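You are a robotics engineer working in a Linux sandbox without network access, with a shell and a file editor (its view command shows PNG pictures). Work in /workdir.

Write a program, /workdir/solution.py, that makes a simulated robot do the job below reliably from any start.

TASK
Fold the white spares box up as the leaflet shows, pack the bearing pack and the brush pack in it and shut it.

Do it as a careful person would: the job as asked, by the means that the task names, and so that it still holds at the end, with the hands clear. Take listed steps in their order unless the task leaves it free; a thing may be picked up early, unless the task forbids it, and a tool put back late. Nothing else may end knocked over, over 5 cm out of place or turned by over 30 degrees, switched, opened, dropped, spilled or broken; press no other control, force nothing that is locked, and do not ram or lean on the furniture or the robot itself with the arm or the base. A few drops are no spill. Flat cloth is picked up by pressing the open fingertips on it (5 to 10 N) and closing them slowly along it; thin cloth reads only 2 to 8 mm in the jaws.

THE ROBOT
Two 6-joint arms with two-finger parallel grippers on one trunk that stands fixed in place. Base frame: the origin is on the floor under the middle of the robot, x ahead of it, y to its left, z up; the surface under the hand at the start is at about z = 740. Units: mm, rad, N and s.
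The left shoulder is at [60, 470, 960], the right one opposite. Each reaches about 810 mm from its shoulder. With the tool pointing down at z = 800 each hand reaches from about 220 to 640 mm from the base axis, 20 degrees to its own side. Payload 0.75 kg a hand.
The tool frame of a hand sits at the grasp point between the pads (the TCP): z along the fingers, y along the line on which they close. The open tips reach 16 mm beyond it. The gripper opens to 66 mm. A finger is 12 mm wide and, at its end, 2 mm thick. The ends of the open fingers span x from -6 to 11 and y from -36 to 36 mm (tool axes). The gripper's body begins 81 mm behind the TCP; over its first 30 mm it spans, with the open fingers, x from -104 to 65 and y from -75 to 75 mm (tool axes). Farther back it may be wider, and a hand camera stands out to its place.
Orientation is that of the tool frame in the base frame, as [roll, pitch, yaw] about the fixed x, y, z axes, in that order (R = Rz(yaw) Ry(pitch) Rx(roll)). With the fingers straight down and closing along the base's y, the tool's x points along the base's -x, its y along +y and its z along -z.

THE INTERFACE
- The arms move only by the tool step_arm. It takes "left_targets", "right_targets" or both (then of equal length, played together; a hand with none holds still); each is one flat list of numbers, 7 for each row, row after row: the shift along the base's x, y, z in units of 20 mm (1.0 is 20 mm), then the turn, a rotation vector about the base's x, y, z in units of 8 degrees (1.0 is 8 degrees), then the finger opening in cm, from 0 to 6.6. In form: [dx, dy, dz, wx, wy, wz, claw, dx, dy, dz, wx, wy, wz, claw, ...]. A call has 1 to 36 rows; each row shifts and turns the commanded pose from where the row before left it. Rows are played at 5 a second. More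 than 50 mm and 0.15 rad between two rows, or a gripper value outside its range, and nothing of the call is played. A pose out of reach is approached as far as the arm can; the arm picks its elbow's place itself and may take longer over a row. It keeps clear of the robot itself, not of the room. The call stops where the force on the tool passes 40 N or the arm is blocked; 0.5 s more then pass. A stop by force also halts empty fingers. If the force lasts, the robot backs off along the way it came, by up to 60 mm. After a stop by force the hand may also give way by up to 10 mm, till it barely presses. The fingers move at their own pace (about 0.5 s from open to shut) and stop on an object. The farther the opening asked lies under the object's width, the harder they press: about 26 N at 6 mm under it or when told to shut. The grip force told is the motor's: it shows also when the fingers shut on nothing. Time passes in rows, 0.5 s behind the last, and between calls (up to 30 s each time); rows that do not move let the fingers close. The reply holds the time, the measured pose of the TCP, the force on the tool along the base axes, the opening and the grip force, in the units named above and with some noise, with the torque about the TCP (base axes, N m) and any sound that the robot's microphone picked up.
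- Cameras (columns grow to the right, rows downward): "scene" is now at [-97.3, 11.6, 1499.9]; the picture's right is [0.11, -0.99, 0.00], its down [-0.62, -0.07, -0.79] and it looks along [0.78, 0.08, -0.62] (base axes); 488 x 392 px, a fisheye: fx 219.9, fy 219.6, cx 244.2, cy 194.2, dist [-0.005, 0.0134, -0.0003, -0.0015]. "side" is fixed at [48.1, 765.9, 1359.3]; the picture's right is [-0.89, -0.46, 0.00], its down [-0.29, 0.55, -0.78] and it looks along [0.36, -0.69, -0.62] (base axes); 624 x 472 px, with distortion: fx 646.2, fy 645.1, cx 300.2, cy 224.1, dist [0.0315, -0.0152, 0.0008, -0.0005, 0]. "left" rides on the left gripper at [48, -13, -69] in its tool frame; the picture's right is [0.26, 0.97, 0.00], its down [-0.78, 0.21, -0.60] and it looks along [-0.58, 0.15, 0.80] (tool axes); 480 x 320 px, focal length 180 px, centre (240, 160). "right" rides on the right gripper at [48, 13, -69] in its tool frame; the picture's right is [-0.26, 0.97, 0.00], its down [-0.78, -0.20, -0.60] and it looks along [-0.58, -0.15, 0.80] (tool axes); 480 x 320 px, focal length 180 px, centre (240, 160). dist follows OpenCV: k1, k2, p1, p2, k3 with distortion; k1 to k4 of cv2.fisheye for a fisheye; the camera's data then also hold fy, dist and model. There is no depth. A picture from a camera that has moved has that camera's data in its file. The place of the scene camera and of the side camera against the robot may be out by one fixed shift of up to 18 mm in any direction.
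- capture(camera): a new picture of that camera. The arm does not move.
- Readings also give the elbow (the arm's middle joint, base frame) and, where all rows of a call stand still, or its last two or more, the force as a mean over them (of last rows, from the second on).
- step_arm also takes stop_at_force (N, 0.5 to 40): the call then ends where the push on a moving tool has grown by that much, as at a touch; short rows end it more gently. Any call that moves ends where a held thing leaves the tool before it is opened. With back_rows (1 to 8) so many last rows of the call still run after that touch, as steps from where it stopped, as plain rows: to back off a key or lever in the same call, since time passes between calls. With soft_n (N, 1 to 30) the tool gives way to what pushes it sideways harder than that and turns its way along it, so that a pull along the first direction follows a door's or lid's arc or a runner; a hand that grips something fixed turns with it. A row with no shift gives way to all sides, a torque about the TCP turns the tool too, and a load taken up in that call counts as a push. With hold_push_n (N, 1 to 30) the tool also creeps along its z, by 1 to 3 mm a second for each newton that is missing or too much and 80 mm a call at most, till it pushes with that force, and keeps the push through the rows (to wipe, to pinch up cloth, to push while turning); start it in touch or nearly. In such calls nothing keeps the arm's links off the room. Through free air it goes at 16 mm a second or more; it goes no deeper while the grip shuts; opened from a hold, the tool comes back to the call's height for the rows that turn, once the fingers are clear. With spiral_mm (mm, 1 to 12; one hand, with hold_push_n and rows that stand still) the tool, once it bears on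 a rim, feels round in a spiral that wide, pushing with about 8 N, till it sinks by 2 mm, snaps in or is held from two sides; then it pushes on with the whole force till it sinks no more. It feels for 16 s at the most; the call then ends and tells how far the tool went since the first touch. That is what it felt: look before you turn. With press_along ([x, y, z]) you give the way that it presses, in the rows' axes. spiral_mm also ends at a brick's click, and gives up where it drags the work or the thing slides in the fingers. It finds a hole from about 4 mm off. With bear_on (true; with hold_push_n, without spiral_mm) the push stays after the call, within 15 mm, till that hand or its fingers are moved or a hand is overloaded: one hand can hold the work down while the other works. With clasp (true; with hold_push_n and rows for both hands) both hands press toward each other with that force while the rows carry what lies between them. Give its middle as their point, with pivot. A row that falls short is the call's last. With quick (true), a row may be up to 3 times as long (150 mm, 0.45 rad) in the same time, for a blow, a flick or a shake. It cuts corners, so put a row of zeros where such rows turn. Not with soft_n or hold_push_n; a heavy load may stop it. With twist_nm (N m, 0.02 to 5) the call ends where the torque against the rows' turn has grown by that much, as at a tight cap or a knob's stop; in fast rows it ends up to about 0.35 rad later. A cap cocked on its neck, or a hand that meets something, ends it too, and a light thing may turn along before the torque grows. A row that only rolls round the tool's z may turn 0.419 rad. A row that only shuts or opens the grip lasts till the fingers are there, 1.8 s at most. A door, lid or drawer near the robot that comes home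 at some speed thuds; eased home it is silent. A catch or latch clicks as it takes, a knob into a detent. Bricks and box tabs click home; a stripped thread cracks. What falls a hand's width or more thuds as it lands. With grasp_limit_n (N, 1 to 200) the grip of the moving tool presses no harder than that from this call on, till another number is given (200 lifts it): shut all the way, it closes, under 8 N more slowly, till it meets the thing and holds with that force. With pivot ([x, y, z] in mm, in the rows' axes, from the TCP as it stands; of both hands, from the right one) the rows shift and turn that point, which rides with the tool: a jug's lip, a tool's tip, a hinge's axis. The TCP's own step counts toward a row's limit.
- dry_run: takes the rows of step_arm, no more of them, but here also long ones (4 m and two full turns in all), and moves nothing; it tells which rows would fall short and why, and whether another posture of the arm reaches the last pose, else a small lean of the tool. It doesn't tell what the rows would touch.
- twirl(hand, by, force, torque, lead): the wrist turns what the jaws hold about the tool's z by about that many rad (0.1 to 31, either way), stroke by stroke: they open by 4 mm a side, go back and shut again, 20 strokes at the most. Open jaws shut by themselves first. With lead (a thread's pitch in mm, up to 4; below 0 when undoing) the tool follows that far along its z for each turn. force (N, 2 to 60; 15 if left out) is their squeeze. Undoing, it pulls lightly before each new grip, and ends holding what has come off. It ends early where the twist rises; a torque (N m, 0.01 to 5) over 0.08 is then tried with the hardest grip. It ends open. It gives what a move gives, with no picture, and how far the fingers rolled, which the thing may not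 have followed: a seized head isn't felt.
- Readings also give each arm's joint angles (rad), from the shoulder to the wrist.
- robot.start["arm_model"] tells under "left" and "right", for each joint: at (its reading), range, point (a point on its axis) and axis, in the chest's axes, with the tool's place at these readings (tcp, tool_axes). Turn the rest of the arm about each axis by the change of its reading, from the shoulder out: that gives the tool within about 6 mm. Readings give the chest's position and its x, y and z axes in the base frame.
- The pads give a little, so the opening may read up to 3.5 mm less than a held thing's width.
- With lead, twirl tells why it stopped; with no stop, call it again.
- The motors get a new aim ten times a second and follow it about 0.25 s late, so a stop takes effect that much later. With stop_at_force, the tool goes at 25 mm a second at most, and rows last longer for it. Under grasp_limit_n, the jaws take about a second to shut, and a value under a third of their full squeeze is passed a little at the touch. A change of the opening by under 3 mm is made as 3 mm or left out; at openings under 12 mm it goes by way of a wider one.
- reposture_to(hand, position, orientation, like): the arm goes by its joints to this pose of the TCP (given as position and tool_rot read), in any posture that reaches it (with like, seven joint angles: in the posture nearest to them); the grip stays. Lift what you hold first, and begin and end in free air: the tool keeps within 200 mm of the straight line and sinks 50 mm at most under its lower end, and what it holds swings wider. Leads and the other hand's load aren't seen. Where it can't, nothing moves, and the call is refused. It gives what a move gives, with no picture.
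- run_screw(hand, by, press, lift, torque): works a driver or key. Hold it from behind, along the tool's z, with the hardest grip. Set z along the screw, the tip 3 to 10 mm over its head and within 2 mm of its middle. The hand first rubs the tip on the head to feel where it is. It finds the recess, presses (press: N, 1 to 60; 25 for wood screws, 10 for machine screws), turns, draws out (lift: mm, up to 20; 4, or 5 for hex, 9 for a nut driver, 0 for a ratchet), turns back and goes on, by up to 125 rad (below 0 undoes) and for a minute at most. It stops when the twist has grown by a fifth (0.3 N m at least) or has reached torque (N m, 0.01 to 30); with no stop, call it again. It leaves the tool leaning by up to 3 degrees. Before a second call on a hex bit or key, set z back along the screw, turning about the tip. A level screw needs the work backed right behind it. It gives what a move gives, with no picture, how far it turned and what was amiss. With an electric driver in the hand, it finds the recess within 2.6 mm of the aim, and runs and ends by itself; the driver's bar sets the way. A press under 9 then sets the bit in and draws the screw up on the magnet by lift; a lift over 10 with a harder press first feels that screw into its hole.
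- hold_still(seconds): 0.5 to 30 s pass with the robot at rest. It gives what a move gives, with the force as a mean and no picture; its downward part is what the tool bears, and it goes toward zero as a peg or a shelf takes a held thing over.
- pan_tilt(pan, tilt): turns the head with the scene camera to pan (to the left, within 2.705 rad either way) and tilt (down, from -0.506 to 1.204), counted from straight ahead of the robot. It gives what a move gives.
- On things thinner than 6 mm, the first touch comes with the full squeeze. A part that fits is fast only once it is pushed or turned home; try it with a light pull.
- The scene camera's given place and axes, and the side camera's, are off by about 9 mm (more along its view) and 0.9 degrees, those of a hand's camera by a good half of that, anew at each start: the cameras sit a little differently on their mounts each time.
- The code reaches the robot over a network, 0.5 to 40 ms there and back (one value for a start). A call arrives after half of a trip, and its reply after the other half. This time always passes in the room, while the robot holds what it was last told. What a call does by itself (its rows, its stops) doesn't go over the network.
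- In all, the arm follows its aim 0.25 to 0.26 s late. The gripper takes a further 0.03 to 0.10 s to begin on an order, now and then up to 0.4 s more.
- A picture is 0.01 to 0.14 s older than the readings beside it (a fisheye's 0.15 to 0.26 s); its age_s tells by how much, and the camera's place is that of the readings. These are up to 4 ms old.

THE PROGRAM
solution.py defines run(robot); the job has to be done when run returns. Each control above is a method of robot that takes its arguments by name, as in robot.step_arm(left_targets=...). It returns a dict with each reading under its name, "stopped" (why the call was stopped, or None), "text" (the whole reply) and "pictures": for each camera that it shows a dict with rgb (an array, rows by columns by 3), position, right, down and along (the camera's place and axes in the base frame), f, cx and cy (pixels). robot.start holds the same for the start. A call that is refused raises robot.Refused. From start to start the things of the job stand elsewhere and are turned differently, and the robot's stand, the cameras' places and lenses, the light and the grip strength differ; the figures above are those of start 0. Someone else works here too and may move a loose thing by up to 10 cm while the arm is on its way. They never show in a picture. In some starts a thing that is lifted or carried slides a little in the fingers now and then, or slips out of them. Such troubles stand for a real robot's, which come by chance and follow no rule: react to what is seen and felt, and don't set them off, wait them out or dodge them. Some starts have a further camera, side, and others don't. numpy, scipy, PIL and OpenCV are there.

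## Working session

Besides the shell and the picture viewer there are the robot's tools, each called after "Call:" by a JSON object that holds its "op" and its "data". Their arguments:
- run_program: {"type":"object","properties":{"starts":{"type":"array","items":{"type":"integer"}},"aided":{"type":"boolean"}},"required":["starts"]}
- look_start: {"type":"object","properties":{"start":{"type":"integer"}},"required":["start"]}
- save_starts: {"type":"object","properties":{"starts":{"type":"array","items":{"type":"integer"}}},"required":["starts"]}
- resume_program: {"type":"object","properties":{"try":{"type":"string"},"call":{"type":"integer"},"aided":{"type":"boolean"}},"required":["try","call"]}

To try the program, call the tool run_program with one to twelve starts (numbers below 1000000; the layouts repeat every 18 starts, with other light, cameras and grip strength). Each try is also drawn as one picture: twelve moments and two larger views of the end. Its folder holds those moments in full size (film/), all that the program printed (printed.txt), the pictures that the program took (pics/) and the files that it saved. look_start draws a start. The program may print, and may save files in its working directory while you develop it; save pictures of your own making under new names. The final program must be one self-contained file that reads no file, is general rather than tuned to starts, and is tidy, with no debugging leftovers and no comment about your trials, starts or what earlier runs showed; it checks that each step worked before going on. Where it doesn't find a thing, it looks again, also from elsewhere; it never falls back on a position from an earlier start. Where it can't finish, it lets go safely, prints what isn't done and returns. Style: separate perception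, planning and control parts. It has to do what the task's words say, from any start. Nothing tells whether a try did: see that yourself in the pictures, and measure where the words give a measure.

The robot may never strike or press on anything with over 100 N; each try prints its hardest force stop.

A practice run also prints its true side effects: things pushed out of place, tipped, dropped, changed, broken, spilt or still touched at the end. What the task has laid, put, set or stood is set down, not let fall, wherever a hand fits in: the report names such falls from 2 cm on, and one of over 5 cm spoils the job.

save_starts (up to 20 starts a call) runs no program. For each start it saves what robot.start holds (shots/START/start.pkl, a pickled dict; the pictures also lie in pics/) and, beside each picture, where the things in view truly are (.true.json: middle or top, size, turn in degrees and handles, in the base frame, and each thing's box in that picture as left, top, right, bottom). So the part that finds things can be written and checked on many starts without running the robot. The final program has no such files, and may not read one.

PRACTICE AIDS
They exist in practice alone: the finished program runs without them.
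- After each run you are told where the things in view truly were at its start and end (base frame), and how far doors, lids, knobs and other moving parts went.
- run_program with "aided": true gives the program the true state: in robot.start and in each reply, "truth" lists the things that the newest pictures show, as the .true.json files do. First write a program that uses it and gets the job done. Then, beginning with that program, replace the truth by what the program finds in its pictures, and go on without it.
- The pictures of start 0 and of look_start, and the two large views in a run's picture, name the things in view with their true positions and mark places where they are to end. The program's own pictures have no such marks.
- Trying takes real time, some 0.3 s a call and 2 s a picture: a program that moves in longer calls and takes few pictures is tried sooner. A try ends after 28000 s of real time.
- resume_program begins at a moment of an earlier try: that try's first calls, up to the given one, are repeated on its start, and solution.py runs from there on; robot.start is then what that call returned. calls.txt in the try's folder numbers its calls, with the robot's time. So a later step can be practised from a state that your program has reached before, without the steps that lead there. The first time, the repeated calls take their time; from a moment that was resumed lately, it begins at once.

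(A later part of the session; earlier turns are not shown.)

```bash
cd /workdir && cat src/d_planning.py
```

```text
# ------------------------------------------------------------------------------------------------
# Planning: manoeuvres, as lists of moves in the frame of the thing that is worked on
# ------------------------------------------------------------------------------------------------

DOWN = np.diag([-1.0, 1.0, -1.0])
RESTS = {"left": Waypoint(make_pose(DOWN, (300, 400, 1000)), push=np.zeros(3), by_joints=True, fixed=True),
         "right": Waypoint(make_pose(DOWN, (300, -400, 1000)), push=np.zeros(3), by_joints=True, fixed=True)}
CREASE_KEEPS = 0.595      # the share of a held fold that stays after the card has sprung back
CREASE_SECONDS = 8.0
FIRM, GENTLE = 200.0, 9.0
LOW_CARRY, HIGH_CARRY = 30.0, 75.0


class Move:
    """Waypoints for one hand or both, how to play them, and what has to hold after them."""

    free = False         # nothing is touched
    squeeze = None       # the limit of the grip
    sliding = False      # the jaws slide along what they touch, so they may lose it
    when = None          # a test of the hands' readings; the move is left out if it fails
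    exact = False        # the goal is insisted on
    trim = False         # the push is corrected by its reading
    wait = 0.0           # seconds to stay
    width = None         # the range that the opening has to be in
    lag = None           # how far the fingertips may fall short
    confirm = False      # the hand's camera checks that the box is still in its place

    def __init__(self, paths, **terms):
        self.paths = {side: path if isinstance(path, list) else [path] for side, path in paths.items()}
        vars(self).update(terms)


def by(side, path, **terms):
    return Move({side: path}, **terms)


def aim(tip, along, across, offset=0.0, flip=1, **terms):
    """The waypoint that has tip at offset from the middle between the fingertips, toward across."""
    pose = tip_pose(tip, along, np.multiply(across, flip, dtype=float))
    return Waypoint(pose @ make_pose(position=(0, -offset * flip, 0)), **terms)


def shifted(point, shift, **terms):
    return Waypoint(make_pose(point.pose[:3, :3], point.pose[:3, 3] + shift), **terms)


def slanted(toward, angle_deg):
    """The direction that is turned from straight down toward a level one."""
    angle = np.radians(angle_deg)
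    return np.sin(angle) * np.asarray(toward, float) - np.cos(angle) * Z


def approach(side, goal, grip, heights, way=Z, confirm=True):
    """Comes to the first height over a waypoint from anywhere, then sinks in stages."""
    hover = by(side, shifted(goal, way * heights[0], grip=grip, by_joints=True), free=True, confirm=confirm)
    return [hover] + [by(side, shifted(goal, way * height), free=True, lag=9) for height in heights[1:]]


def press_down(side, point, force):
    return [by(side, [point, Waypoint(push=-force / 2 * Z)], lag=9, trim=True),
            by(side, Waypoint(push=-force * Z, rows=2), trim=True)]


def leave(side, point, height=90.0, way=Z):
    return [by(side, [Waypoint(push=np.zeros(3)), shifted(point, way * height)], free=True)]


def pinch(side, width=None, squeeze=FIRM):
    return [by(side, [Waypoint(grip=0), Waypoint(rows=3)], squeeze=squeeze, width=width)]


def rest(side):
    return [by(side, RESTS[side], free=True)]


def other(side):
    return SIDES[1 - SIDES.index(side)]


def pinned(side, spot, along, across, work):
    """The work, done by one hand while the other presses the box onto the table."""
    tip = aim([*spot, 5], along, across)
    return (approach(side, tip, 0, (95, 17, 5)) + press_down(side, tip, 16)
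            + work + rest(other(side)) + leave(side, tip))


class Flap:
    """A flap that is folded up from the table: the hand for it, the place on its crease, and how far it may go."""

    def __init__(self, name, side, shift, lean_deg=0.0, pin=None, limit_deg=168.0):
        panel = PANELS[name]
        self.name, self.side, self.lean_deg, self.pin, self.limit_deg = name, side, lean_deg, pin, limit_deg
        self.depth, self.inward = panel.depth, -panel.outward
        self.origin = panel.hinge * [1, 1, 0] + Y * shift

    def place(self, inward, height):
        return self.origin + inward * self.inward + height * Z


FLOOR_PIN = ("right", (0, -65), (0.1, 0.8, -1), Y)
LID_PIN = ("right", (0, 150), (0, 0.6, -1), X)
FLAPS = {flap.name: flap for flap in (
    Flap("left side", "left", 58, 15, FLOOR_PIN, 150), Flap("right side", "left", 58, 22, FLOOR_PIN, 150),
    Flap("inner wall", "right", 0), Flap("lid flap", "left", 0, 20, LID_PIN),
    Flap("left lid wing", "left", 26, 15, LID_PIN), Flap("right lid wing", "left", 26, 15, LID_PIN))}


def lift_flap(flap, flip, tilt_deg, top_deg):
    """Presses beside the crease with one finger, nips the flap's edge with the other and tilts it up."""
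    side, span = flap.side, min(66.0, flap.depth + 10)

    def nip(angle_deg, width, **terms):
        along = slanted(-flap.inward, angle_deg)
        return aim(flap.place(6.5, 4.5), along, flap.inward, width / 2, flip, **terms)

    level = nip(tilt_deg, span, rows=2)
    return approach(side, level, span, (80, 20, 7)) + press_down(side, level, 18) + [
        by(side, [nip(tilt_deg, span - 4, grip=span - 14, drag=-Z), Waypoint(rows=3)], squeeze=GENTLE),
        by(side, nip(tilt_deg + 4, span - 4, rows=8)),
        by(side, nip(top_deg, span - 4 - top_deg / 10, rows=10), wait=3),
        by(side, [nip(top_deg - 10, 66, grip=66, rows=4), nip(0, 66, rows=5)])] + leave(side, nip(0, 66))


def fold_flap(flap, flip, now_deg, top_deg):
    """Pushes a lifted flap over with the outer finger and keeps it there till the crease has set."""
    def behind(angle_deg, bias=3.0):
        cos, sin = np.cos(np.radians(angle_deg)), np.sin(np.radians(angle_deg))
        if angle_deg <= 90:
            inward, height = (bias - flap.depth) * cos - 1.5 * sin, max(flap.depth * sin - 17, 1)
        else:
            inward, height = (17 - flap.depth) * cos - 1.5 * sin, (flap.depth - 17) * sin - 1.5 * cos
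        return aim(flap.place(inward, height + 3.5), slanted(-Y, flap.lean_deg), flap.inward, -33, flip, speed=8)

    def arc(first, last, bias=3.0):
        return [behind(angle, bias) for angle in np.linspace(first, last, int(abs(last - first) / 8) + 2)]

    side, first = flap.side, min(max(now_deg - 8, 20), 75)
    back = arc(top_deg, min(CREASE_KEEPS * top_deg - 12, 75), -6)
    return pinned(*flap.pin, approach(side, shifted(behind(first), 4 * Z - 13 * flap.inward), 66, (85, 0)) + [
        by(side, arc(first, top_deg), exact=True, wait=CREASE_SECONDS), by(side, back)] + leave(side, back[-1]))


def on_panel(name, angles, spot, along, flip, **terms):
    """The waypoint that pinches a panel at a spot of the flat blank, with the fingers along it."""
    pose = panel_poses(angles)[name] @ tip_pose([*spot, BOARD / 2], [*along, 0], Z * flip)
    return Waypoint(pose, **terms)


def turn_ear(name, flip, now_deg, top_deg):
    """Takes an ear from above and turns it into the box, far enough for it to stay square."""
    panel = PANELS[name]
    out, end = np.sign(panel.hinge[:2])
    side = "left" if end > 0 else "right"

    def held(angle_deg, **terms):
        return on_panel(name, {panel.parent: 87, name: angle_deg}, (115 * out, 118.3 * end), (-out, 0), flip, **terms)

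    def arc(first, last):
        return [held(angle) for angle in np.linspace(first, last, int(abs(last - first) / 7) + 2)[1:]]

    square = CREASE_KEEPS * top_deg + 3
    work = approach(side, held(now_deg), 36, (80, 0)) + pinch(side, (0.5, 6)) + [
        by(side, arc(now_deg, top_deg), wait=CREASE_SECONDS, width=(0.5, 6)),
        by(side, arc(top_deg, square)), by(side, Waypoint(grip=24, rows=3))] + leave(side, held(square), 75)
    return pinned(other(side), (0, -112 * end), (0.1, 0.5 * end, -1), Y, work)


ROLL_X = 42.0


def across_front(y, z, tilt_deg, offset, **terms):
    """A waypoint of the hand that works on the front wall; it leans forward by the tilt."""
    return aim((ROLL_X, y, z), slanted(Y, tilt_deg), Y, offset, **terms)


def raise_front_wall():
    """Slips the outer finger under the lifted inner wall and brings the front wall upright."""
    def outer(y, z, tilt_deg):
        return across_front(y, z + 1.5, tilt_deg, -33, speed=8)

    push = [outer(-165, 5, 45), outer(-150, 12, 45), outer(-138, 22, 45), outer(-122, 36, 42),
            outer(-102, 44, 38), outer(-84, 45, 33)]
    return approach("right", outer(-213, 6, 45), 66, (85, 24, 4)) + [
        by("right", outer(-200, 6, 45), free=True), by("right", push, wait=5),
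        by("right", [outer(-102, 44, 33), outer(-130, 45, 33)]), by("right", outer(-175, 115, 33), free=True)]


def roll_inner_wall(now):
    """One finger strokes the inner wall over the ears and down while the other backs the front wall."""
    def stroke(front, top, inner, out, high, push=(0, 0)):
        poses = panel_poses({"front wall": max(front, now["front wall"] - 5), "wall top": max(top, now["wall top"]),
                             "inner wall": max(inner, min(now["inner wall"] - 5, 95))})
        stroking = apply(poses["inner wall"], [0, -143.4 - out, -1.5])[1:]
        span = stroking - apply(poses["front wall"], [0, -81.6 - high, -1])[1:]
        tilt_deg, width = min(np.degrees(np.arctan2(span[1], span[0])), 60), np.linalg.norm(span)
        return across_front(*stroking, tilt_deg, width / 2, grip=width, speed=5, push=np.array([0, *push], float))

    first = stroke(0, 0, 0, 34, 48)
    strokes = [
        [first, stroke(68, 3, 28, 38, 48), stroke(84, 8, 38, 42, 48), stroke(85, 12, 60, 44, 45)],
        [stroke(85, 13, 80, 45, 42), stroke(86, 14, 95, 46, 38, (0, -3))],
        [stroke(86, 15, 110, 46, 34, (-2, -7)), stroke(85, 20, 120, 46, 30, (-3, -10))],
        [stroke(83, 32, 122, 46, 26, (0, -9)), Waypoint(rows=8)],
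        across_front(-64, 28, 0, 13, grip=26, push=-4 * Z, speed=5),
        across_front(-68, 28, 0, 9, grip=18, push=np.zeros(3), speed=5)]
    both_walls = [across_front(-78.2, 26, 0, 0, grip=0, rows=3), Waypoint(rows=6)]
    unjam = [across_front(-75, 14, -8, 0, grip=28, speed=6), Waypoint(grip=0), Waypoint(rows=6),
             across_front(-77, 14, 10, 0, rows=10), Waypoint(rows=3)]
    return (approach("right", first, first.grip, (60, 12), unit(Z / 2 - Y), confirm=False)
            + [by("right", path, sliding=True) for path in strokes]
            + [by("right", both_walls, sliding=True, squeeze=GENTLE)]
            + [by("right", unjam, sliding=True, when=lambda hands: hands["right"].width > 17)] * 3
            + [by("right", both_walls, sliding=True, width=(7.5, 17), lag=18)])


def press_tabs():
    """Presses on the wall's top, while the right hand holds the walls together, till the tabs click."""
    def unlocked(side, path, **terms):
        return by(side, path, when=lambda hands: not hands.clicked, **terms)

    def squeezed(limit):
        return unlocked("right", Waypoint(grip=0, rows=6), squeeze=limit, sliding=True)

    along = slanted(turn(-Z * 0.26) @ X, 28)
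    aside = by("left", aim((-110, 30, 130), along, X, grip=0, by_joints=True), free=True)
    beside = by("left", aim((-68, -45, 88), along, X), free=True)
    moves = [aside, beside]
    for y in (-77.5, -74.5, -80.5):
        top = aim((-55, y, 62), along, X)
        moves += [unlocked("left", shifted(top, -along * 18, push=np.zeros(3)), free=True), squeezed(GENTLE),
                  unlocked("left", shifted(top, -along * 8), free=True)]
        moves += [unlocked("left", [shifted(top, along * force / 6, push=-force * Z, rows=3), Waypoint(rows=3)])
                  for force in (10, 17, 23)]
        moves += [squeezed(FIRM), squeezed(GENTLE), unlocked("right", Waypoint(grip=12.5), wait=2)]
    moves += [by("left", Waypoint(push=-17 * Z, rows=2)), by("right", Waypoint(grip=30, rows=3)),
              by("left", Waypoint(push=-22 * Z, rows=2), wait=4)]
    return moves + leave("left", aim((-55, -75, 62), along, X), 16, -along) + [beside, aside] + rest("left")


def close_front(now):
    """Raises the front wall, rolls the inner wall over and presses its tabs into the floor."""
    along = slanted(-Y, 25)
    clamp, loose = (aim((x, 25, 28), along, X) for x in (-81.5, -85.5))
    moves = approach("left", loose, 45, (90, 35, 0), -along) + [
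        by("left", [clamp.changed(grip=0), Waypoint(rows=3)], squeeze=FIRM, width=(0.5, 6)),
        by("left", Waypoint(push=-12 * Z, rows=2))]
    if now["front wall"] < 32:
        moves += raise_front_wall()
        now = {**now, "front wall": 43}
    moves += roll_inner_wall(now)
    moves += [by("left", [Waypoint(push=np.zeros(3)), Waypoint(grip=30, rows=3)])] + leave("left", clamp, 80)
    return moves + press_tabs() + leave("right", across_front(-78.2, 24, 0, 0))


def from_behind(y, z, rise_deg, **terms):
    return aim((0, y, z), slanted(-Y, 90 - rise_deg), X, **terms)


def on_lid(wall_deg, lid_deg, out=138.0, **terms):
    """The shut left fingers against the lid's outside, this far out from its crease."""
    angles = {"back wall": wall_deg, "lid": lid_deg}
    pose = panel_poses(angles)["lid"]
    rise = np.interp(wall_deg + lid_deg, [33, 90, 130], [22, 40, 50])
    corner = 6 * np.sqrt(1 - (slanted(-Y, 90 - rise) @ pose[:3, 2]) ** 2)
    return from_behind(*apply(pose, (0, 136.5 + out, -corner))[1:], rise, **terms)


def behind_lid(wall_deg):
    """Brings the left fingers under a lid that slants up."""
    under = on_lid(max(wall_deg - 10, 13), 0)
    far = shifted(under, 55 * Y)
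    return [by("left", from_behind(*(tip_of(far.pose)[1:] + [15, 100]), 50, grip=0, by_joints=True), free=True),
            by("left", far, free=True), by("left", shifted(under, 0), free=True)]


def raise_back_wall(now):
    """Lifts the lid by its flap to break the back wall's crease, then stands the wall up from behind."""
    def held(wall_deg, flap_deg, out=0.0, pull=0.0, **terms):
        point = on_panel("lid flap", {"back wall": wall_deg, "lid flap": flap_deg}, (0, 312 + out), (0, -1), -1)
        return shifted(point, pull * slanted(Y, 90 + wall_deg), **terms)

    work, wall = [], now["back wall"]
    if wall < 17:
        first = min(now["lid flap"] - 3, 67)
        work += [by("left", held(wall, first, 70, grip=30, by_joints=True), free=True, confirm=True),
                 by("left", held(wall, first), free=True, lag=9)] + pinch("left", (0.5, 6))
        lift = [held(angle, first - angle / 5, pull=3) for angle in np.linspace(wall, 62, 11)[1:]]
        work += [by("left", lift, wait=6),
                 by("left", [held(angle, first - angle / 5, pull=1) for angle in np.linspace(56, 26, 5)]),
                 by("left", held(24, first - 3, grip=30, rows=3)), by("left", held(24, first - 3, 50), free=True)]
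        wall = 23
    up = [on_lid(angle, 8, 132, speed=15) for angle in np.linspace(wall - 3, 90, 10)] + [on_lid(90, 14)]
    down = [on_lid(angle, 0) for angle in (80, 65, 50, 34)]
    work += behind_lid(wall) + [by("left", up, wait=CREASE_SECONDS, lag=9), by("left", down),
                                by("left", [shifted(down[-1], 60 * Y), shifted(down[-1], 70 * Y + 110 * Z)], free=True)]
    return pinned("right", (0, 15), (0, 0.37, -1), X, work)


def shut_lid(now):
    """One hand lowers the lid; the other keeps the box from sliding, then steers the flap in behind the front wall."""
    def at(y, z, **terms):
        return aim((0, y, z), (0, 1, -0.6), Z, **terms)

    def on_flap(flap_deg):
        pose = panel_poses({"back wall": 90, "lid": 61, "lid flap": flap_deg})["lid flap"]
        return at(*apply(pose, (0, 330, -1.5))[1:], speed=8)

    def lowered(lid_deg, **terms):
        return on_lid(90, lid_deg, 125, speed=8, **terms)

    wall = now["back wall"]
    moves = behind_lid(wall) + [
        by("right", at(-130, 130, grip=0, by_joints=True), free=True),
        by("right", at(-105, 48), free=True), by("right", at(-85.5, 44, speed=8), free=True),
        by("left", [on_lid(angle, 8, 130, speed=15) for angle in np.linspace(wall - 3, 90, 7)], lag=9),
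        by("left", [lowered(angle) for angle in (15, 28, 40, 46)], lag=7),
        by("left", [lowered(angle) for angle in (52, 57, 61)], lag=7, wait=3),
        by("right", [at(-125, 60), at(-130, 130)], free=True), by("right", on_flap(42), free=True),
        by("right", [on_flap(angle) for angle in (60, 75, 90, 105)])]
    moves += [Move({"left": lowered(angle), "right": at(y, z, speed=6)})
              for angle, y, z in ((67, -58, 78), (72, -55, 68), (75, -50, 67), (80, -58, 66))]
    moves += [by("right", [at(-95, 68), at(-130, 100)], free=True)] + rest("right")
    home = [lowered(85), lowered(90.5, push=-4 * Z), Waypoint(rows=3)]
    return moves + [by("left", home, wait=CREASE_SECONDS)] + leave("left", lowered(90))


def press_lid(side, flip):
    tip = aim((0, -50, 58), slanted(Y if side == "right" else -Y, 15), X, flip=flip)
    return approach(side, tip, 0, (90, 30)) + [
        by(side, [tip.changed(speed=5), Waypoint(push=-5 * Z, rows=3)], wait=CREASE_SECONDS)] + leave(side, tip)


def slide_blank(side, spot, flip, motion):
    """Presses on the flat blank with the open fingertips and drags it by a motion of its frame."""
    start = aim([*spot, 4.5], -Z, X, flip=flip)
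    end = Waypoint(motion @ start.pose, speed=8)
    way = end.pose[:3, 3] - start.pose[:3, 3] + 1e-3 * X
    end = end.changed(push=5 * unit(way) - 12 * Z, drag=unit(way) - Z / 2)
    return approach(side, start, 66, (80, 16, 5)) + press_down(side, start, 12) + [by(side, end)] + leave(side, end)


def carry_box(side, spot, flip, motion):
    """Takes the box by a side wall and draws it over the table by a motion of its frame."""
    held, loose = (aim((x, spot[1], 30), -Z, X, flip=flip) for x in (spot[0], spot[0] * 1.03))
    end = Waypoint(motion @ held.pose, speed=12)
    return approach(side, loose, 40, (80, 0)) + [
        by(side, [held.changed(grip=0), Waypoint(rows=3)], squeeze=FIRM, width=(0.5, 6)),
        by(side, shifted(end, Z, speed=12), width=(0.5, 6)),
        by(side, end.changed(grip=34, rows=3))] + leave(side, end, 80)


def over_pack(pose, hold, height, **terms):
    """The right hand over a pack. The hold is the tool's lean along the pack, and its flip."""
    lean_deg, flip = hold
    return aim(pose[:3, 3] + height * Z, slanted(pose[:3, 0], lean_deg), pose[:3, 1], flip=flip, **terms)


def hover_over(pose, hold):
    grasp = over_pack(pose, hold, 7)
    return [by("right", shifted(grasp, -133 * grasp.pose[:3, 2], grip=66, by_joints=True), free=True)]


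def holding(name):
    """The range of openings at which the jaws hold a pack."""
    return PACK_SIZES[name][1] - 5, PACK_SIZES[name][1] + 3


def set_pack(name, way, end, hold, height):
    """Carries a pack along a way, then to a height over its end, and sets it down there."""
    release = over_pack(end, hold, 6.5)
    return [by("right", way + [shifted(release, height * Z)], free=True, width=holding(name)),
            by("right", shifted(release, 20 * Z, speed=20), free=True, width=holding(name), lag=9),
            by("right", release.changed(speed=7)),
            by("right", Waypoint(grip=PACK_SIZES[name][1] + 7, rows=2))] + leave("right", release, 110)


def move_pack(name, start, end, hold, height):
    """Takes a pack by its long sides, carries it low, lifts it to a height near its end and sets it down."""
    grasp = over_pack(start, hold, 7)
    step = step_between(grasp.pose, over_pack(end, hold, 7).pose)
    near = Waypoint(nudged(grasp.pose, step * max(1 - 200 / np.linalg.norm(step[:3]), 0)))
    return [by("right", shifted(grasp, -30 * grasp.pose[:3, 2]), free=True, lag=9),
            by("right", grasp.changed(speed=7), free=True, lag=9), *pinch("right", holding(name)),
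            by("right", shifted(grasp, LOW_CARRY * Z, speed=15), free=True, width=holding(name)),
            *set_pack(name, [shifted(near, LOW_CARRY * Z), shifted(near, height * Z)], end, hold, height)]


# ------------------------------------------------------------------------------------------------
# Planning: whether a manoeuvre can be done, where to do it, and where to look from
# ------------------------------------------------------------------------------------------------

STAND = np.array([[[-300, -700, 780], [190, 700, 830]],
                  *([shoulder - [60, 60, 130], shoulder + [60, 60, 60]] for shoulder in SHOULDERS.values())])
LONGEST_REACH = 596.0


class Planner:
    """Tries manoeuvres out on the model. A margin is in mm, or in hundredths of a rad for a joint."""

    def __init__(self, hands):
        self.hands, self.table = hands, None

    def joint_margin(self, side, q):
        reach = np.linalg.norm(arm_chain(side, q)[2][3] - SHOULDERS[side])
        travel = np.minimum(q - JOINT_LOW, JOINT_HIGH - q).min()
        return min(LONGEST_REACH - reach, 100 * travel - 8, 100 * abs(q[4]) - 30)

    def hand(self, side, q, grip):
        """The tool's pose, the hand's blocks, points on them, and points along the forearm."""
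        pose, _, joints = arm_chain(side, q + self.hands[side].calibration[:6])
        blocks = hand_blocks(side, grip)
        forearm = joints[2] + np.linspace(0, 1, 12)[:, None] * (joints[3] - joints[2])
        return pose, blocks, apply(pose, block_points(blocks)).reshape(-1, 3), forearm

    def room_margin(self, hand):
        _, _, points, forearm = hand
        margins = [outside_blocks(STAND, points).min() - 10, outside_blocks(STAND, forearm).min() - 40]
        return min(*margins, self.table.room_behind(points - 0.6 * (points[:, 2:] - TABLE_Z) * X) - 10)

    @staticmethod
    def gap_between(first, second):
        if np.linalg.norm(first[0][:3, 3] - second[0][:3, 3]) > 420:
            return np.inf
        gaps = []
        for (pose, blocks, _, _), (_, _, points, forearm) in ((first, second), (second, first)):
            gaps += [outside_blocks(blocks, apply(inverse(pose), points)).min(),
                     outside_blocks(blocks, apply(inverse(pose), forearm)).min() - 58]
        return min(gaps)

    def margin(self, moves, frame, enough=0.0):
        """The least margin of the moves, played from the rests; gives up once it is under enough."""
        state = {side: (self.hands[side].joints_for(RESTS[side].pose), 66.0) for side in SIDES}
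        least, stages = np.inf, []
        for move in moves:
            for side, path in move.paths.items():
                for point in path:
                    first, grip = state[side]
                    q = first if point.pose is None else self.hands[side].joints_for(
                        point.placed(frame).pose, None if point.by_joints else first)
                    if q is None or not point.by_joints and np.abs(q - first).max() > 2:
                        return -np.inf
                    least = min(least, self.joint_margin(side, q))
                    if point.push is not None and point.push[2] < -5:
                        least = min(least, tip_of(tool_pose(side, q))[0] - self.table.near - 12)
                    if least < enough:
                        return least
                    for share in (0.15, 0.4, 0.7, 0.85, 1) if point.by_joints else (1,):
                        state[side] = (between(first, q, share), grip if point.grip is None else point.grip)
                        stages.append((side, dict(state)))
        for side, state in stages:
            moving, still = (self.hand(name, *state[name]) for name in (side, other(side)))
            least = min(least, self.room_margin(moving), self.gap_between(moving, still) - 4)
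            if least < enough:
                break
        return least

    def choose(self, variants, frame, enough=0.0):
        """The first of these manoeuvres that has enough margin, or None."""
        return next((moves for moves in variants if self.margin(moves, frame, enough) >= enough), None)

    def pack_hold(self, name, start, ends, height):
        """The most upright way to hold a pack that reaches one of the ends, and that end."""
        for enough in (10.0, 0.0):
            for lean_deg, end, flip in itertools.product((0, 8, -8, 16, -16, 24, -24, 32, -32), ends, (1, -1)):
                hold, end = (lean_deg, flip), turned_like(end, start)
                moves = hover_over(start, hold) + move_pack(name, start, end, hold, height)
                if self.margin(moves, np.eye(4), enough) >= enough:
                    return hold, end
        raise Failure(f"the {name} is out of reach")

    def stands_well(self, box, needs, spare=0.0):
        """Whether the box is on the table with these points of it, and clear of what stands there."""
        support = apply(box.pose, [(*point, 0) for point in [(-55, -80), (-55, 80), *needs]])
        return (support[:, 0].min() >= self.table.near + spare
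                and self.table.room_behind(np.vstack(box.corners())) >= 10 + spare)

    def station(self, variants, box, wish, needs, yaws_deg):
        """The box's pose nearest to the wished place at which one of the manoeuvres goes with ease."""
        shifts = sorted(itertools.product(range(-30, 136, 15), range(-120, 121, 15), yaws_deg),
                        key=lambda s: s[0] ** 2 + s[1] ** 2 + (3 * (s[2] - yaws_deg[0])) ** 2)
        for enough in (8.0, 3.0):
            for x, y, yaw_deg in shifts:
                pose = flat_pose(wish[0] + x, wish[1] + y, np.radians(yaw_deg), box.pose[2, 3])
                if self.stands_well(Box(pose, box.angles), needs, enough) and self.choose(variants, pose, enough):
                    return pose
        return None

    def viewpoints(self, side, distances, leans_deg, rolls_deg, focus, swing_deg=0.0):
        """Tool poses whose camera has the focus in the middle of what the fingers leave free."""
        heading = np.arctan2(*(focus - SHOULDERS[side])[1::-1])
        sight = CAMERA_MOUNTS[side][:3, :3] @ unit([0, -85, 180])
        for distance, lean, roll in itertools.product(distances, leans_deg, rolls_deg):
            rotation = (turn(Z * heading) @ turn(-Y * np.radians(lean)) @ turn(X * np.radians(swing_deg))
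                        @ turn(Z * np.radians(roll)) @ DOWN)
            yield make_pose(rotation, focus - rotation @ (CAMERA_MOUNTS[side][:3, 3] + distance * sight))

    def good_viewpoints(self, choices, box, targets):
        """The safe ones of these (side, tool pose); first those that show most of the targets, and largest."""
        def worth(choice):
            side, pose = choice
            local = apply(inverse(pose @ CAMERA_MOUNTS[side]), targets)
            across, down = (local[:, :2] / np.maximum(local[:, 2:], 1) * 180).T
            free = (np.abs(across) < 230) & (down > -152) & (down < np.interp(np.abs(across), [70, 170], [-28, 5]))
            return (free / np.linalg.norm(local, axis=1) ** 0.5).sum()

        rim = box.rim_points()
        for side, pose in sorted(choices, key=worth, reverse=True):
            q = self.hands[side].joints_for(pose)
            if q is not None and self.joint_margin(side, q) > 5:
                hand = self.hand(side, q, 66)
                if self.room_margin(hand) > 20 and outside_blocks(hand[1], apply(inverse(pose), rim)).min() > 45 \
                        and tip_of(pose)[2] > TABLE_Z + 65:
                    yield side, pose
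```

```bash
cd /workdir && cat src/c_control.py; cat dev/ed.py; cat dev/build.py
```

```text
# ------------------------------------------------------------------------------------------------
# Control: soft arms with joint friction, moved along paths of true tool poses
# ------------------------------------------------------------------------------------------------

FRICTION_BAND = np.array([2.5, 20.5, 9.0, 3.0, 5.0, 3.0]) / 1000      # how far a joint trails
JOINT_STIFFNESS = np.array([165.0, 200.0, 350.0, 57.0, 130.0, 10.0]) * 1000     # N mm per rad
ELBOW_LOAD, WRIST_LOAD, HAND_MOMENT = 8.7, 6.4, 490.0      # weight that the motors don't make up for
FRICTION_PUSH = 6.0      # what the joints' friction adds to the reading of a push
MAX_ROWS, ROW_SHIFT, ROW_TURN = 36, 48.0, 0.145


class Arm:
    """One arm: its readings, its calibration and the pose that it is believed to be told."""

    def __init__(self, side, reply):
        self.side = side
        self.calibration = np.zeros(len(CALIBRATION_SPREAD))
        self.read(reply)
        self.grip = min(self.width, 66.0)
        self.restart()

    def read(self, reply):
        side = self.side
        rough = np.array(reply[side + "_joint angles"])[[0, 1, 3, 4, 5, 6]] * JOINT_SIGNS[side]
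        rotation = Rotation.from_euler("xyz", reply[side + "_tool_rot"]).as_matrix()
        fine = joint_angles(side, make_pose(rotation, reply[side + "_position"]), rough)
        self.q = fine if fine is not None and np.abs(fine - rough).max() < 0.03 else rough
        self.width = reply[side + "_width"]
        self.force = np.array(reply[side + "_force"])

    @property
    def pose(self):
        return true_tool_pose(self.side, self.q, self.calibration)

    @property
    def target(self):
        return true_tool_pose(self.side, self.goal, self.calibration)

    @property
    def lag(self):
        return np.linalg.norm(tip_of(self.pose) - tip_of(self.target))

    def joints_for(self, pose, like=None):
        """The readings at which the tool truly has this pose; None where there are none."""
        shifted = make_pose(pose[:3, :3], pose[:3, 3] - self.calibration[12:15])
        q = joint_angles(self.side, shifted, like)
        if q is None:
            return None
        q = q - self.calibration[:6]
        return q if (q > JOINT_LOW).all() and (q < JOINT_HIGH).all() else None

    def command_for(self, q, drive, push):
        """The pose to command so that the joints come to q and the fingertips push as asked."""
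        pose, axes, points = arm_chain(self.side, q)
        torque = np.cross(axes, tip_of(pose) - points) @ push
        levers = ELBOW_LOAD * (points[2] - np.vstack([points[:2], [points[2]] * 4])) \
            + WRIST_LOAD * (points[3] - points) + HAND_MOMENT * pose[:3, 2]
        torque += np.cross(axes, levers) @ Z
        return tool_pose(self.side, q + FRICTION_BAND * drive + torque / JOINT_STIFFNESS)

    def drive_along(self, q, direction):
        """Which way each joint has to overcome its friction to shift the tool along direction."""
        pose, axes, points = arm_chain(self.side, q)
        jacobian = np.vstack([np.cross(axes, pose[:3, 3] - points).T, axes.T])
        return np.clip(np.linalg.lstsq(jacobian, np.r_[5 * unit(direction), 0, 0, 0], rcond=1e-5)[0] / 0.002, -1, 1)

    def rows_to(self, q, grip, push, drive):
        """Advances the goal by one step and gives the row that commands it."""
        self.goal, self.grip, self.push, self.drive, self.slack = q, grip, push, drive, False
        aim = self.command_for(q, self.drive, push)
        step, self.aim = step_between(self.aim, aim), aim
        return np.r_[step[:3] / 20, step[3:] / np.radians(8), min(grip, 66) / 10]

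    def settle_aim(self, share):
        """Corrects the believed command by what the readings show in free air."""
        seen = self.command_for(self.q, self.drive, self.push)
        self.aim = nudged(self.aim, share * step_between(self.aim, seen))

    def trim_push(self):
        """Corrects the believed command by how much harder the hand presses than it is meant to."""
        way = unit(self.push)
        felt = way * (-self.force @ way - FRICTION_PUSH)
        meant, made = (self.command_for(self.goal, self.drive, push) for push in (self.push, felt))
        self.aim = nudged(self.aim, step_between(meant, made))

    def restart(self):
        """Takes up the readings as the goal, as after a call that was cut short."""
        self.goal, self.push = self.q.copy(), np.zeros(3)
        self.slacken()

    def slacken(self):
        """Notes that the robot has dropped the command; the next row takes the goal and the push up again."""
        self.drive, self.slack = np.zeros(6), True
        self.aim = self.command_for(self.q, self.drive, np.zeros(3))


class Waypoint:
    """A true tool pose, with the opening and the push to have there; None keeps what was.

    speed is in mm a row. drag is the way that a pressing hand is to overcome its joints' friction.
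    """

    def __init__(self, pose=None, grip=None, push=None, speed=30.0, by_joints=False, rows=1, drag=None, fixed=False):
        self.pose, self.grip, self.push, self.drag, self.fixed = pose, grip, push, drag, fixed
        self.speed, self.by_joints, self.rows = speed, by_joints, rows

    def changed(self, **values):
        point = copy.copy(self)
        vars(point).update(values)
        return point

    def placed(self, frame):
        """The waypoint in the base frame, if it was given in this frame."""
        if self.fixed:
            return self
        return self.changed(pose=None if self.pose is None else frame @ self.pose,
                            push=None if self.push is None else frame[:3, :3] @ self.push)


class Hands:
    """Plays waypoints on both arms."""

    def __init__(self, robot):
        self.robot = robot
        self.arms = {side: Arm(side, robot.start) for side in SIDES}
        self.clicked = self.lost_hold = False

    def __getitem__(self, side):
        return self.arms[side]

    def move(self, free=True, options=None, **paths):
        """Moves the named hands through their waypoints together; tells if all rows were played."""
        holding = {side: Waypoint(rows=2) for side, arm in self.arms.items() if arm.slack and arm.push.any()}
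        steps = {side: self.steps(self.arms[side], path) for side, path in {**holding, **paths}.items()}
        count = max(len(track) for track in steps.values())
        rows = {side: [] for side in steps}
        for index in range(count):
            new = {side: self.arms[side].rows_to(*track[min(index, len(track) - 1)])
                   for side, track in steps.items()}
            parts = max(int(max(np.linalg.norm(row[:3]) * 20 / ROW_SHIFT,
                                np.linalg.norm(row[3:6]) * np.radians(8) / ROW_TURN)) + 1
                        for row in new.values())
            for side, row in new.items():
                rows[side] += [np.r_[row[:6] / parts, row[6]]] * parts
        done = self.play(rows, options or {})
        for side in paths:
            if not done:
                self.arms[side].restart()
            elif free:
                self.arms[side].settle_aim(0.6)
        return done

    def play(self, rows, options):
        for first in range(0, max(map(len, rows.values())), MAX_ROWS):
            targets = {side + "_targets": np.ravel(track[first:first + MAX_ROWS]).tolist()
                       for side, track in rows.items()}
            try:
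                reply = self.robot.step_arm(**targets, **options)
            except self.robot.Refused:
                return False
            self.take_in(reply)
            if reply["stopped"]:
                for arm in self.arms.values():
                    arm.slacken()
            if reply["stopped"] or "out of reach" in reply["text"]:
                return False
        return True

    def wait(self, seconds):
        self.take_in(self.robot.hold_still(seconds=seconds))

    def take_in(self, reply):
        for arm in self.arms.values():
            arm.read(reply)
        self.clicked |= "click" in reply["text"]
        self.lost_hold = "left the tool" in reply["text"]

    @staticmethod
    def steps(arm, path):
        """One (joints, opening, push) for each row along the waypoints."""
        q, grip, push, drive = arm.goal, arm.grip, arm.push, arm.drive
        steps = []
        for point in path if isinstance(path, list) else [path]:
            start = true_tool_pose(arm.side, q, arm.calibration)
            end = start if point.pose is None else point.pose
            step = step_between(start, end)
            first_grip, grip = grip, grip if point.grip is None else point.grip
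            first_push, push = push, push if point.push is None else np.asarray(point.push, float)
            first, last = q, arm.joints_for(end, None if point.by_joints else q)
            if last is None:
                raise Failure(f"the {arm.side} hand can't reach {end[:3, 3].round()}")
            swing = np.abs(last - first).max() if point.by_joints else np.linalg.norm(step[3:])
            count = int(np.ceil(max(point.rows, np.linalg.norm(step[:3]) / point.speed, swing / 0.12)))
            first_drive = drive
            for share in np.arange(1, count + 1) / count:
                before = q
                if point.by_joints:
                    q = between(first, last, share)
                else:
                    q = arm.joints_for(nudged(start, share * step), q)
                if q is None:
                    raise Failure(f"the {arm.side} hand can't get to {end[:3, 3].round()}")
                if point.drag is None:
                    drive = np.clip(drive + (q - before) / 0.002, -1, 1)
                else:
                    drive = between(first_drive, arm.drive_along(last, point.drag), share)
                steps.append((q, between(first_grip, grip, share), between(first_push, push, share), drive))
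        return steps

    def close_in(self, side, tolerance=1.5, tries=3):
        """Repeats a hand's last goal until the readings agree with it."""
        arm = self.arms[side]
        for _ in range(tries):
            if arm.lag <= tolerance:
                return
            arm.drive = np.clip(arm.drive + (arm.goal - arm.q) / 0.002, -1, 1)
            self.move(**{side: Waypoint()})
P,C,D,J,M,G='/workdir/src/b_perception.py','/workdir/src/c_control.py','/workdir/src/d_planning.py','/workdir/src/e_job.py','/workdir/src/a_model.py','/workdir/src/a_geometry.py'
def sub(f,a,b):
    s=open(f).read(); assert s.count(a)==1,(f,a,s.count(a)); open(f,'w').write(s.replace(a,b))
def between(f,a,b,new):
    s=open(f).read(); assert s.count(a)==1,(f,a,s.count(a)); i=s.index(a); j=s.index(b,i+1); open(f,'w').write(s[:i]+new+s[j:])
#!/usr/bin/env python
# usage: build.py final | dev [stop=..] [resume=run:n] [skip=k] [exp=file]
import sys,glob
src=''.join(open(f).read() for f in sorted(glob.glob('/workdir/src/*.py')))
if sys.argv[1]=='dev':
    o=dict(a.split('=',1) for a in sys.argv[2:])
    res=None
    if 'resume' in o: res=[(x.split(':')[0],int(x.split(':')[1])) for x in o['resume'].split(',')]
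    src+=f"\nSTOP={o.get('stop')!r}; RESUME={res!r}; SKIP={int(o.get('skip',0))}\n"+open('/workdir/dev/trace.py').read()+open('/workdir/dev/wrap.py').read()
    if 'exp' in o: src+=open(o['exp']).read()
open('/workdir/solution.py','w').write(src); compile(src,'s','exec')
```

```bash
cd /workdir && cat dev/lg.sh; cat dev/wrap.py; cat dev/trace.py | head -120; cat tmp/t13.py
```

```text
#!/bin/bash
# lg.sh run [from-call] [to-call] [v]
d=$(ls -d /workdir/runs/$1 | head -1)
awk -v a=${2:-0} -v b=${3:-99999} '{n=substr($1,2)+0; if (substr($1,1,1)!="#" || (n>=a && n<=b)) print}' $d/log.txt | sed -E 's/ r[0-9]+ +/ /; s/ +/ /g; s/\[ /[/g; s/\.\]/]/g; s/\. / /g' | if [ -z "$4" ]; then grep -v -e ' free ' -e ' TOUCH ' -e sight_blank -e '-- work' -e locate_pack; else cat; fi | cut -c1-230


# ================= DEV WRAPPER =================
import pickle, time, traceback, glob, os
np.set_printoptions(suppress=True,precision=1,linewidth=220)
SHORT={'left side':'L','right side':'R','left front ear':'LF','right front ear':'RF','left back ear':'LB','right back ear':'RB','front wall':'F','wall top':'T','inner wall':'I','back wall':'B','lid':'D','left lid wing':'LW','right lid wing':'RW','lid flap':'K'}
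class Stop(Exception): pass
class Proxy:
    def __init__(s,robot):
        s._r=robot; s.start=robot.start; s.Refused=robot.Refused; s.n=0; s.pics=[]; s.th={}; s.tag=''; s.f=open('log.txt','w'); s.last=robot.start; s.upd(robot.start); s.job=None; s.t0=time.time(); s.rec=[]
    def upd(s,r):
        for t in r.get('truth') or []: s.th[t['name'].replace('white spares box ','')]=dict(t,n=s.n)
    def log(s,*a): print(f"#{s.n} t{s.last.get('clock',0):.0f} r{time.time()-s.t0:.0f}",*a,file=s.f,flush=True)
    def angles(s): return ' '.join(f"{SHORT.get(n,n)}={t['now']:.0f}" for n,t in s.th.items() if 'now' in t and abs(t['now'])>0.5)
    def truebox(s):
        th=s.th; P={'left side':(-81.5,0),'right side':(81.5,0),'front wall':(0,-81.5),'back wall':(0,81.5),'white spares box':(0,0)}
        ks=[k for k in P if k in th]
        if not ks: return None
        n=max(th[k]['n'] for k in ks); ks=[k for k in ks if th[k]['n']==n]
        if len(ks)<2:
            b=th['white spares box']; return flat_pose(b['centre'][0],b['centre'][1],np.radians(b['yaw']),740)
        A=np.array([P[k] for k in ks]); B=np.array([th[k].get('pivot',th[k]['centre'])[:2] for k in ks])
        a=A-A.mean(0); b=B-B.mean(0); yaw=np.arctan2((a[:,0]*b[:,1]-a[:,1]*b[:,0]).sum(),(a*b).sum())
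        return flat_pose(*(B.mean(0)-turn(Z*yaw)[:2,:2]@A.mean(0)),yaw,740)
    def __getattr__(s,name):
        if name.startswith('__'): raise AttributeError(name)
        def call(**k):
            r=getattr(s._r,name)(**k); s.n+=1; s.upd(r)
            if name=='capture':
                j=s.job; c=k['camera']
                s.pics.append(dict(tag=s.tag,cam=c,n=s.n,pic=r['pictures'][c],truth=copy.deepcopy(s.th),box=copy.deepcopy(j.box),scene_pose=j.scene_pose,
                    arms={h:copy.deepcopy(j.hands[h]) for h in SIDES}))
            elif name!='dry_run':
                s.last=r; s.rec.append((s.n,name,k,{a:b for a,b in r.items() if a not in('pictures','truth')}))
                extra=[l for l in r['text'].split('\n') if not l.startswith(('clock','left_','right_','chest','head','left joints','right joints','stops so far'))]
                if extra: s.log('   !!',*extra)
            return r
        return call
def pstr(P): return '-' if P is None else f"({P[0,3]:.1f},{P[1,3]:.1f},{P[2,3]:.1f},{np.degrees(yaw_of(P)):.1f})"
def plain(o):
    if isinstance(o,(Box,Arm,Table)): return {'__c':type(o).__name__,**{k:plain(v) for k,v in vars(o).items()}}
    if isinstance(o,dict): return {k:plain(v) for k,v in o.items()}
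    if isinstance(o,list): return [plain(v) for v in o]
    return o
def unplain(o):
    if isinstance(o,dict):
        d={k:unplain(v) for k,v in o.items()}
        if '__c' in d:
            c=globals()[d.pop('__c')]; x=c.__new__(c); vars(x).update(d); return x
        return d
    if isinstance(o,list): return [unplain(v) for v in o]
    return o
class DevJob(Job):
    depth=0
    def __init__(s,robot):
        r=Proxy(robot); super().__init__(r); r.job=s; s.log=r.log
        move=s.hands.move
        def logged(free=True,options=None,**paths):
            ok=move(free,options,**paths)
            Ti=inverse(s.box.pose) if s.box else np.eye(4); o=''
            for h in paths:
                a=s.hands[h]; tip=apply(Ti,tip_of(a.pose))
                o+=f" {h[0]} tip{tip} lag{tip-apply(Ti,tip_of(a.target))} F{(Ti[:3,:3]@a.force).round()} w{a.width:.1f}"
            s.log('    ','free' if free else 'TOUCH',o,'|',r.angles() if not free else '', '' if ok else 'STOPPED')
            return ok
        s.hands.move=logged
    def stages(s): return super().stages()[SKIP:]
    def report(s,tag):
        r=s.robot; tb=r.truebox(); d=''
        if tb is not None and s.box is not None: d=str((step_between(tb,s.box.pose)*[1,1,1,57,57,57])[[0,1,2,5]])
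        s.log('  >>',tag,pstr(s.box.pose) if s.box else '','err',d,' '.join(f"{SHORT[n]}={a:.0f}/{r.th.get(n,{}).get('now',np.nan):.0f}" for n,a in (s.box.angles.items() if s.box else ()) if n in SHORT and (abs(a)>0.5 or abs(r.th.get(n,{}).get('now',0))>2)))
    def save(s,name):
        s.hands.wait(0.5)
        d={k:v for k,v in vars(s).items() if k not in('robot','hands','planner','log')}
        pickle.dump(plain(dict(job=d,arms=s.hands.arms,table=s.planner.table,n=s.robot.n,th=s.robot.th)),open(f"ck_{s.robot.n}.pkl",'wb')); s.log('CHECKPOINT',name,'call',s.robot.n)
    def load(s,run,n):
        d=unplain(pickle.load(open(f'/workdir/runs/{run}/ck_{n}.pkl','rb')))
        vars(s).update(d['job']); s.hands.arms=d['arms']; s.planner.table=d['table']; s.robot.n=d['n']; s.robot.th=d['th']
    def finish(s):
        pickle.dump(plain(s.robot.pics),open('pics.pkl','wb')); pickle.dump(s.robot.rec,open('rec.pkl','wb'))
def traced(name,report=False,save=False):
    f=getattr(Job,name,None)
    if f is None: return
    def g(s,*a,**k):
        tag=name+' '+' '.join(str(x) for x in a if isinstance(x,(str,int,float)))
        s.robot.tag=tag
        if save:
            if STOP and tag.startswith(STOP): s.save(tag); raise Stop()
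            s.save(tag)
        elif not report: s.log('--',tag)
        t=time.process_time()
        try: out=f(s,*a,**k)
        except Failure as e: s.log('  FAIL in',tag,':',e); raise
        if report: s.report(tag+(' cpu%.1f'%(time.process_time()-t))+(' -> '+pstr(out) if isinstance(out,np.ndarray) and out.shape==(4,4) else ''))
        return out
    setattr(DevJob,name,g)
for _n in TRACE_REPORT: traced(_n,report=True)
for _n in TRACE_SAVE: traced(_n,save=True)
for _n in TRACE_PLAIN: traced(_n)
_Fit=Fit.__init__
def _fit(s,*a,**k):
    _Fit(s,*a,**k)
    if JOB: JOB[0].log('      fit',s.agreeing,s.opposing)
JOB=[]
Fit.__init__=_fit
_run=run
def run(robot):
    job=DevJob(robot); JOB[:]=[job]
    if RESUME:
        clock=lambda r,n:next(x[3]['clock'] for x in pickle.load(open(f'/workdir/runs/{r}/rec.pkl','rb')) if x[0]==n)
        job.load(*min(RESUME,key=lambda c:abs(clock(*c)-robot.start['clock'])))
    try:
        if 'experiment' in globals(): experiment(job)
        else: job.do_all()
    except Stop: job.log('STOP')
    except Exception: job.log(traceback.format_exc()[-1500:]); print('EXC')
    job.report('end')
    job.finish()
TRACE_REPORT=['look','confirm','calibrate_arms','locate_pack','find_blank','sight_blank','is_packed']
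TRACE_SAVE=['clear_packs','fold','fold_ear','fold_front','fold_back_wall','pack','shut']
TRACE_PLAIN=['lift','work','shift_box','let_go','carry_pack','hover_over_pack']
import re,glob,sys,numpy as np
for run in sorted(sum([glob.glob(f'/workdir/runs/{p}_*') for p in sys.argv[1:]],[])):
    L=open(run+'/log.txt').read().split('\n'); out=[]; on=False; mx=0
    for l in L:
        if 'CHECKPOINT' in l and 'fold_front' in l: on=True
        if 'CHECKPOINT' in l and 'lid flap' in l: break
        if not on: continue
        if 'click' in l: out.append('*')
        if 'stopped' in l and '!!' in l: out.append('STOP')
        if '>> look' in l and out: out.append('\n      |')
        m=re.search(r'TOUCH +(.) tip\[(.*?)\] lag\[(.*?)\] F\[(.*?)\] w([\d.]+)',l)
        if not m: continue
        h=m[1]; tip=np.array(m[2].split(),float); F=np.array(m[4].split(),float); w=float(m[5]); T=re.search(r' T=(\d+)',l); T=T[1] if T else '-'
        if h=='l' and tip[1]<-60 and tip[2]>45: out.append(f"L{np.linalg.norm(F):.0f}:{T}")
        elif h=='r' and w<14 and tip[2]<35: out.append(f"r{w:.0f}:{T}")
    print(run.split('/')[-1][:3],run.split('start')[-1],' '.join(out).rstrip('\n |'))
```

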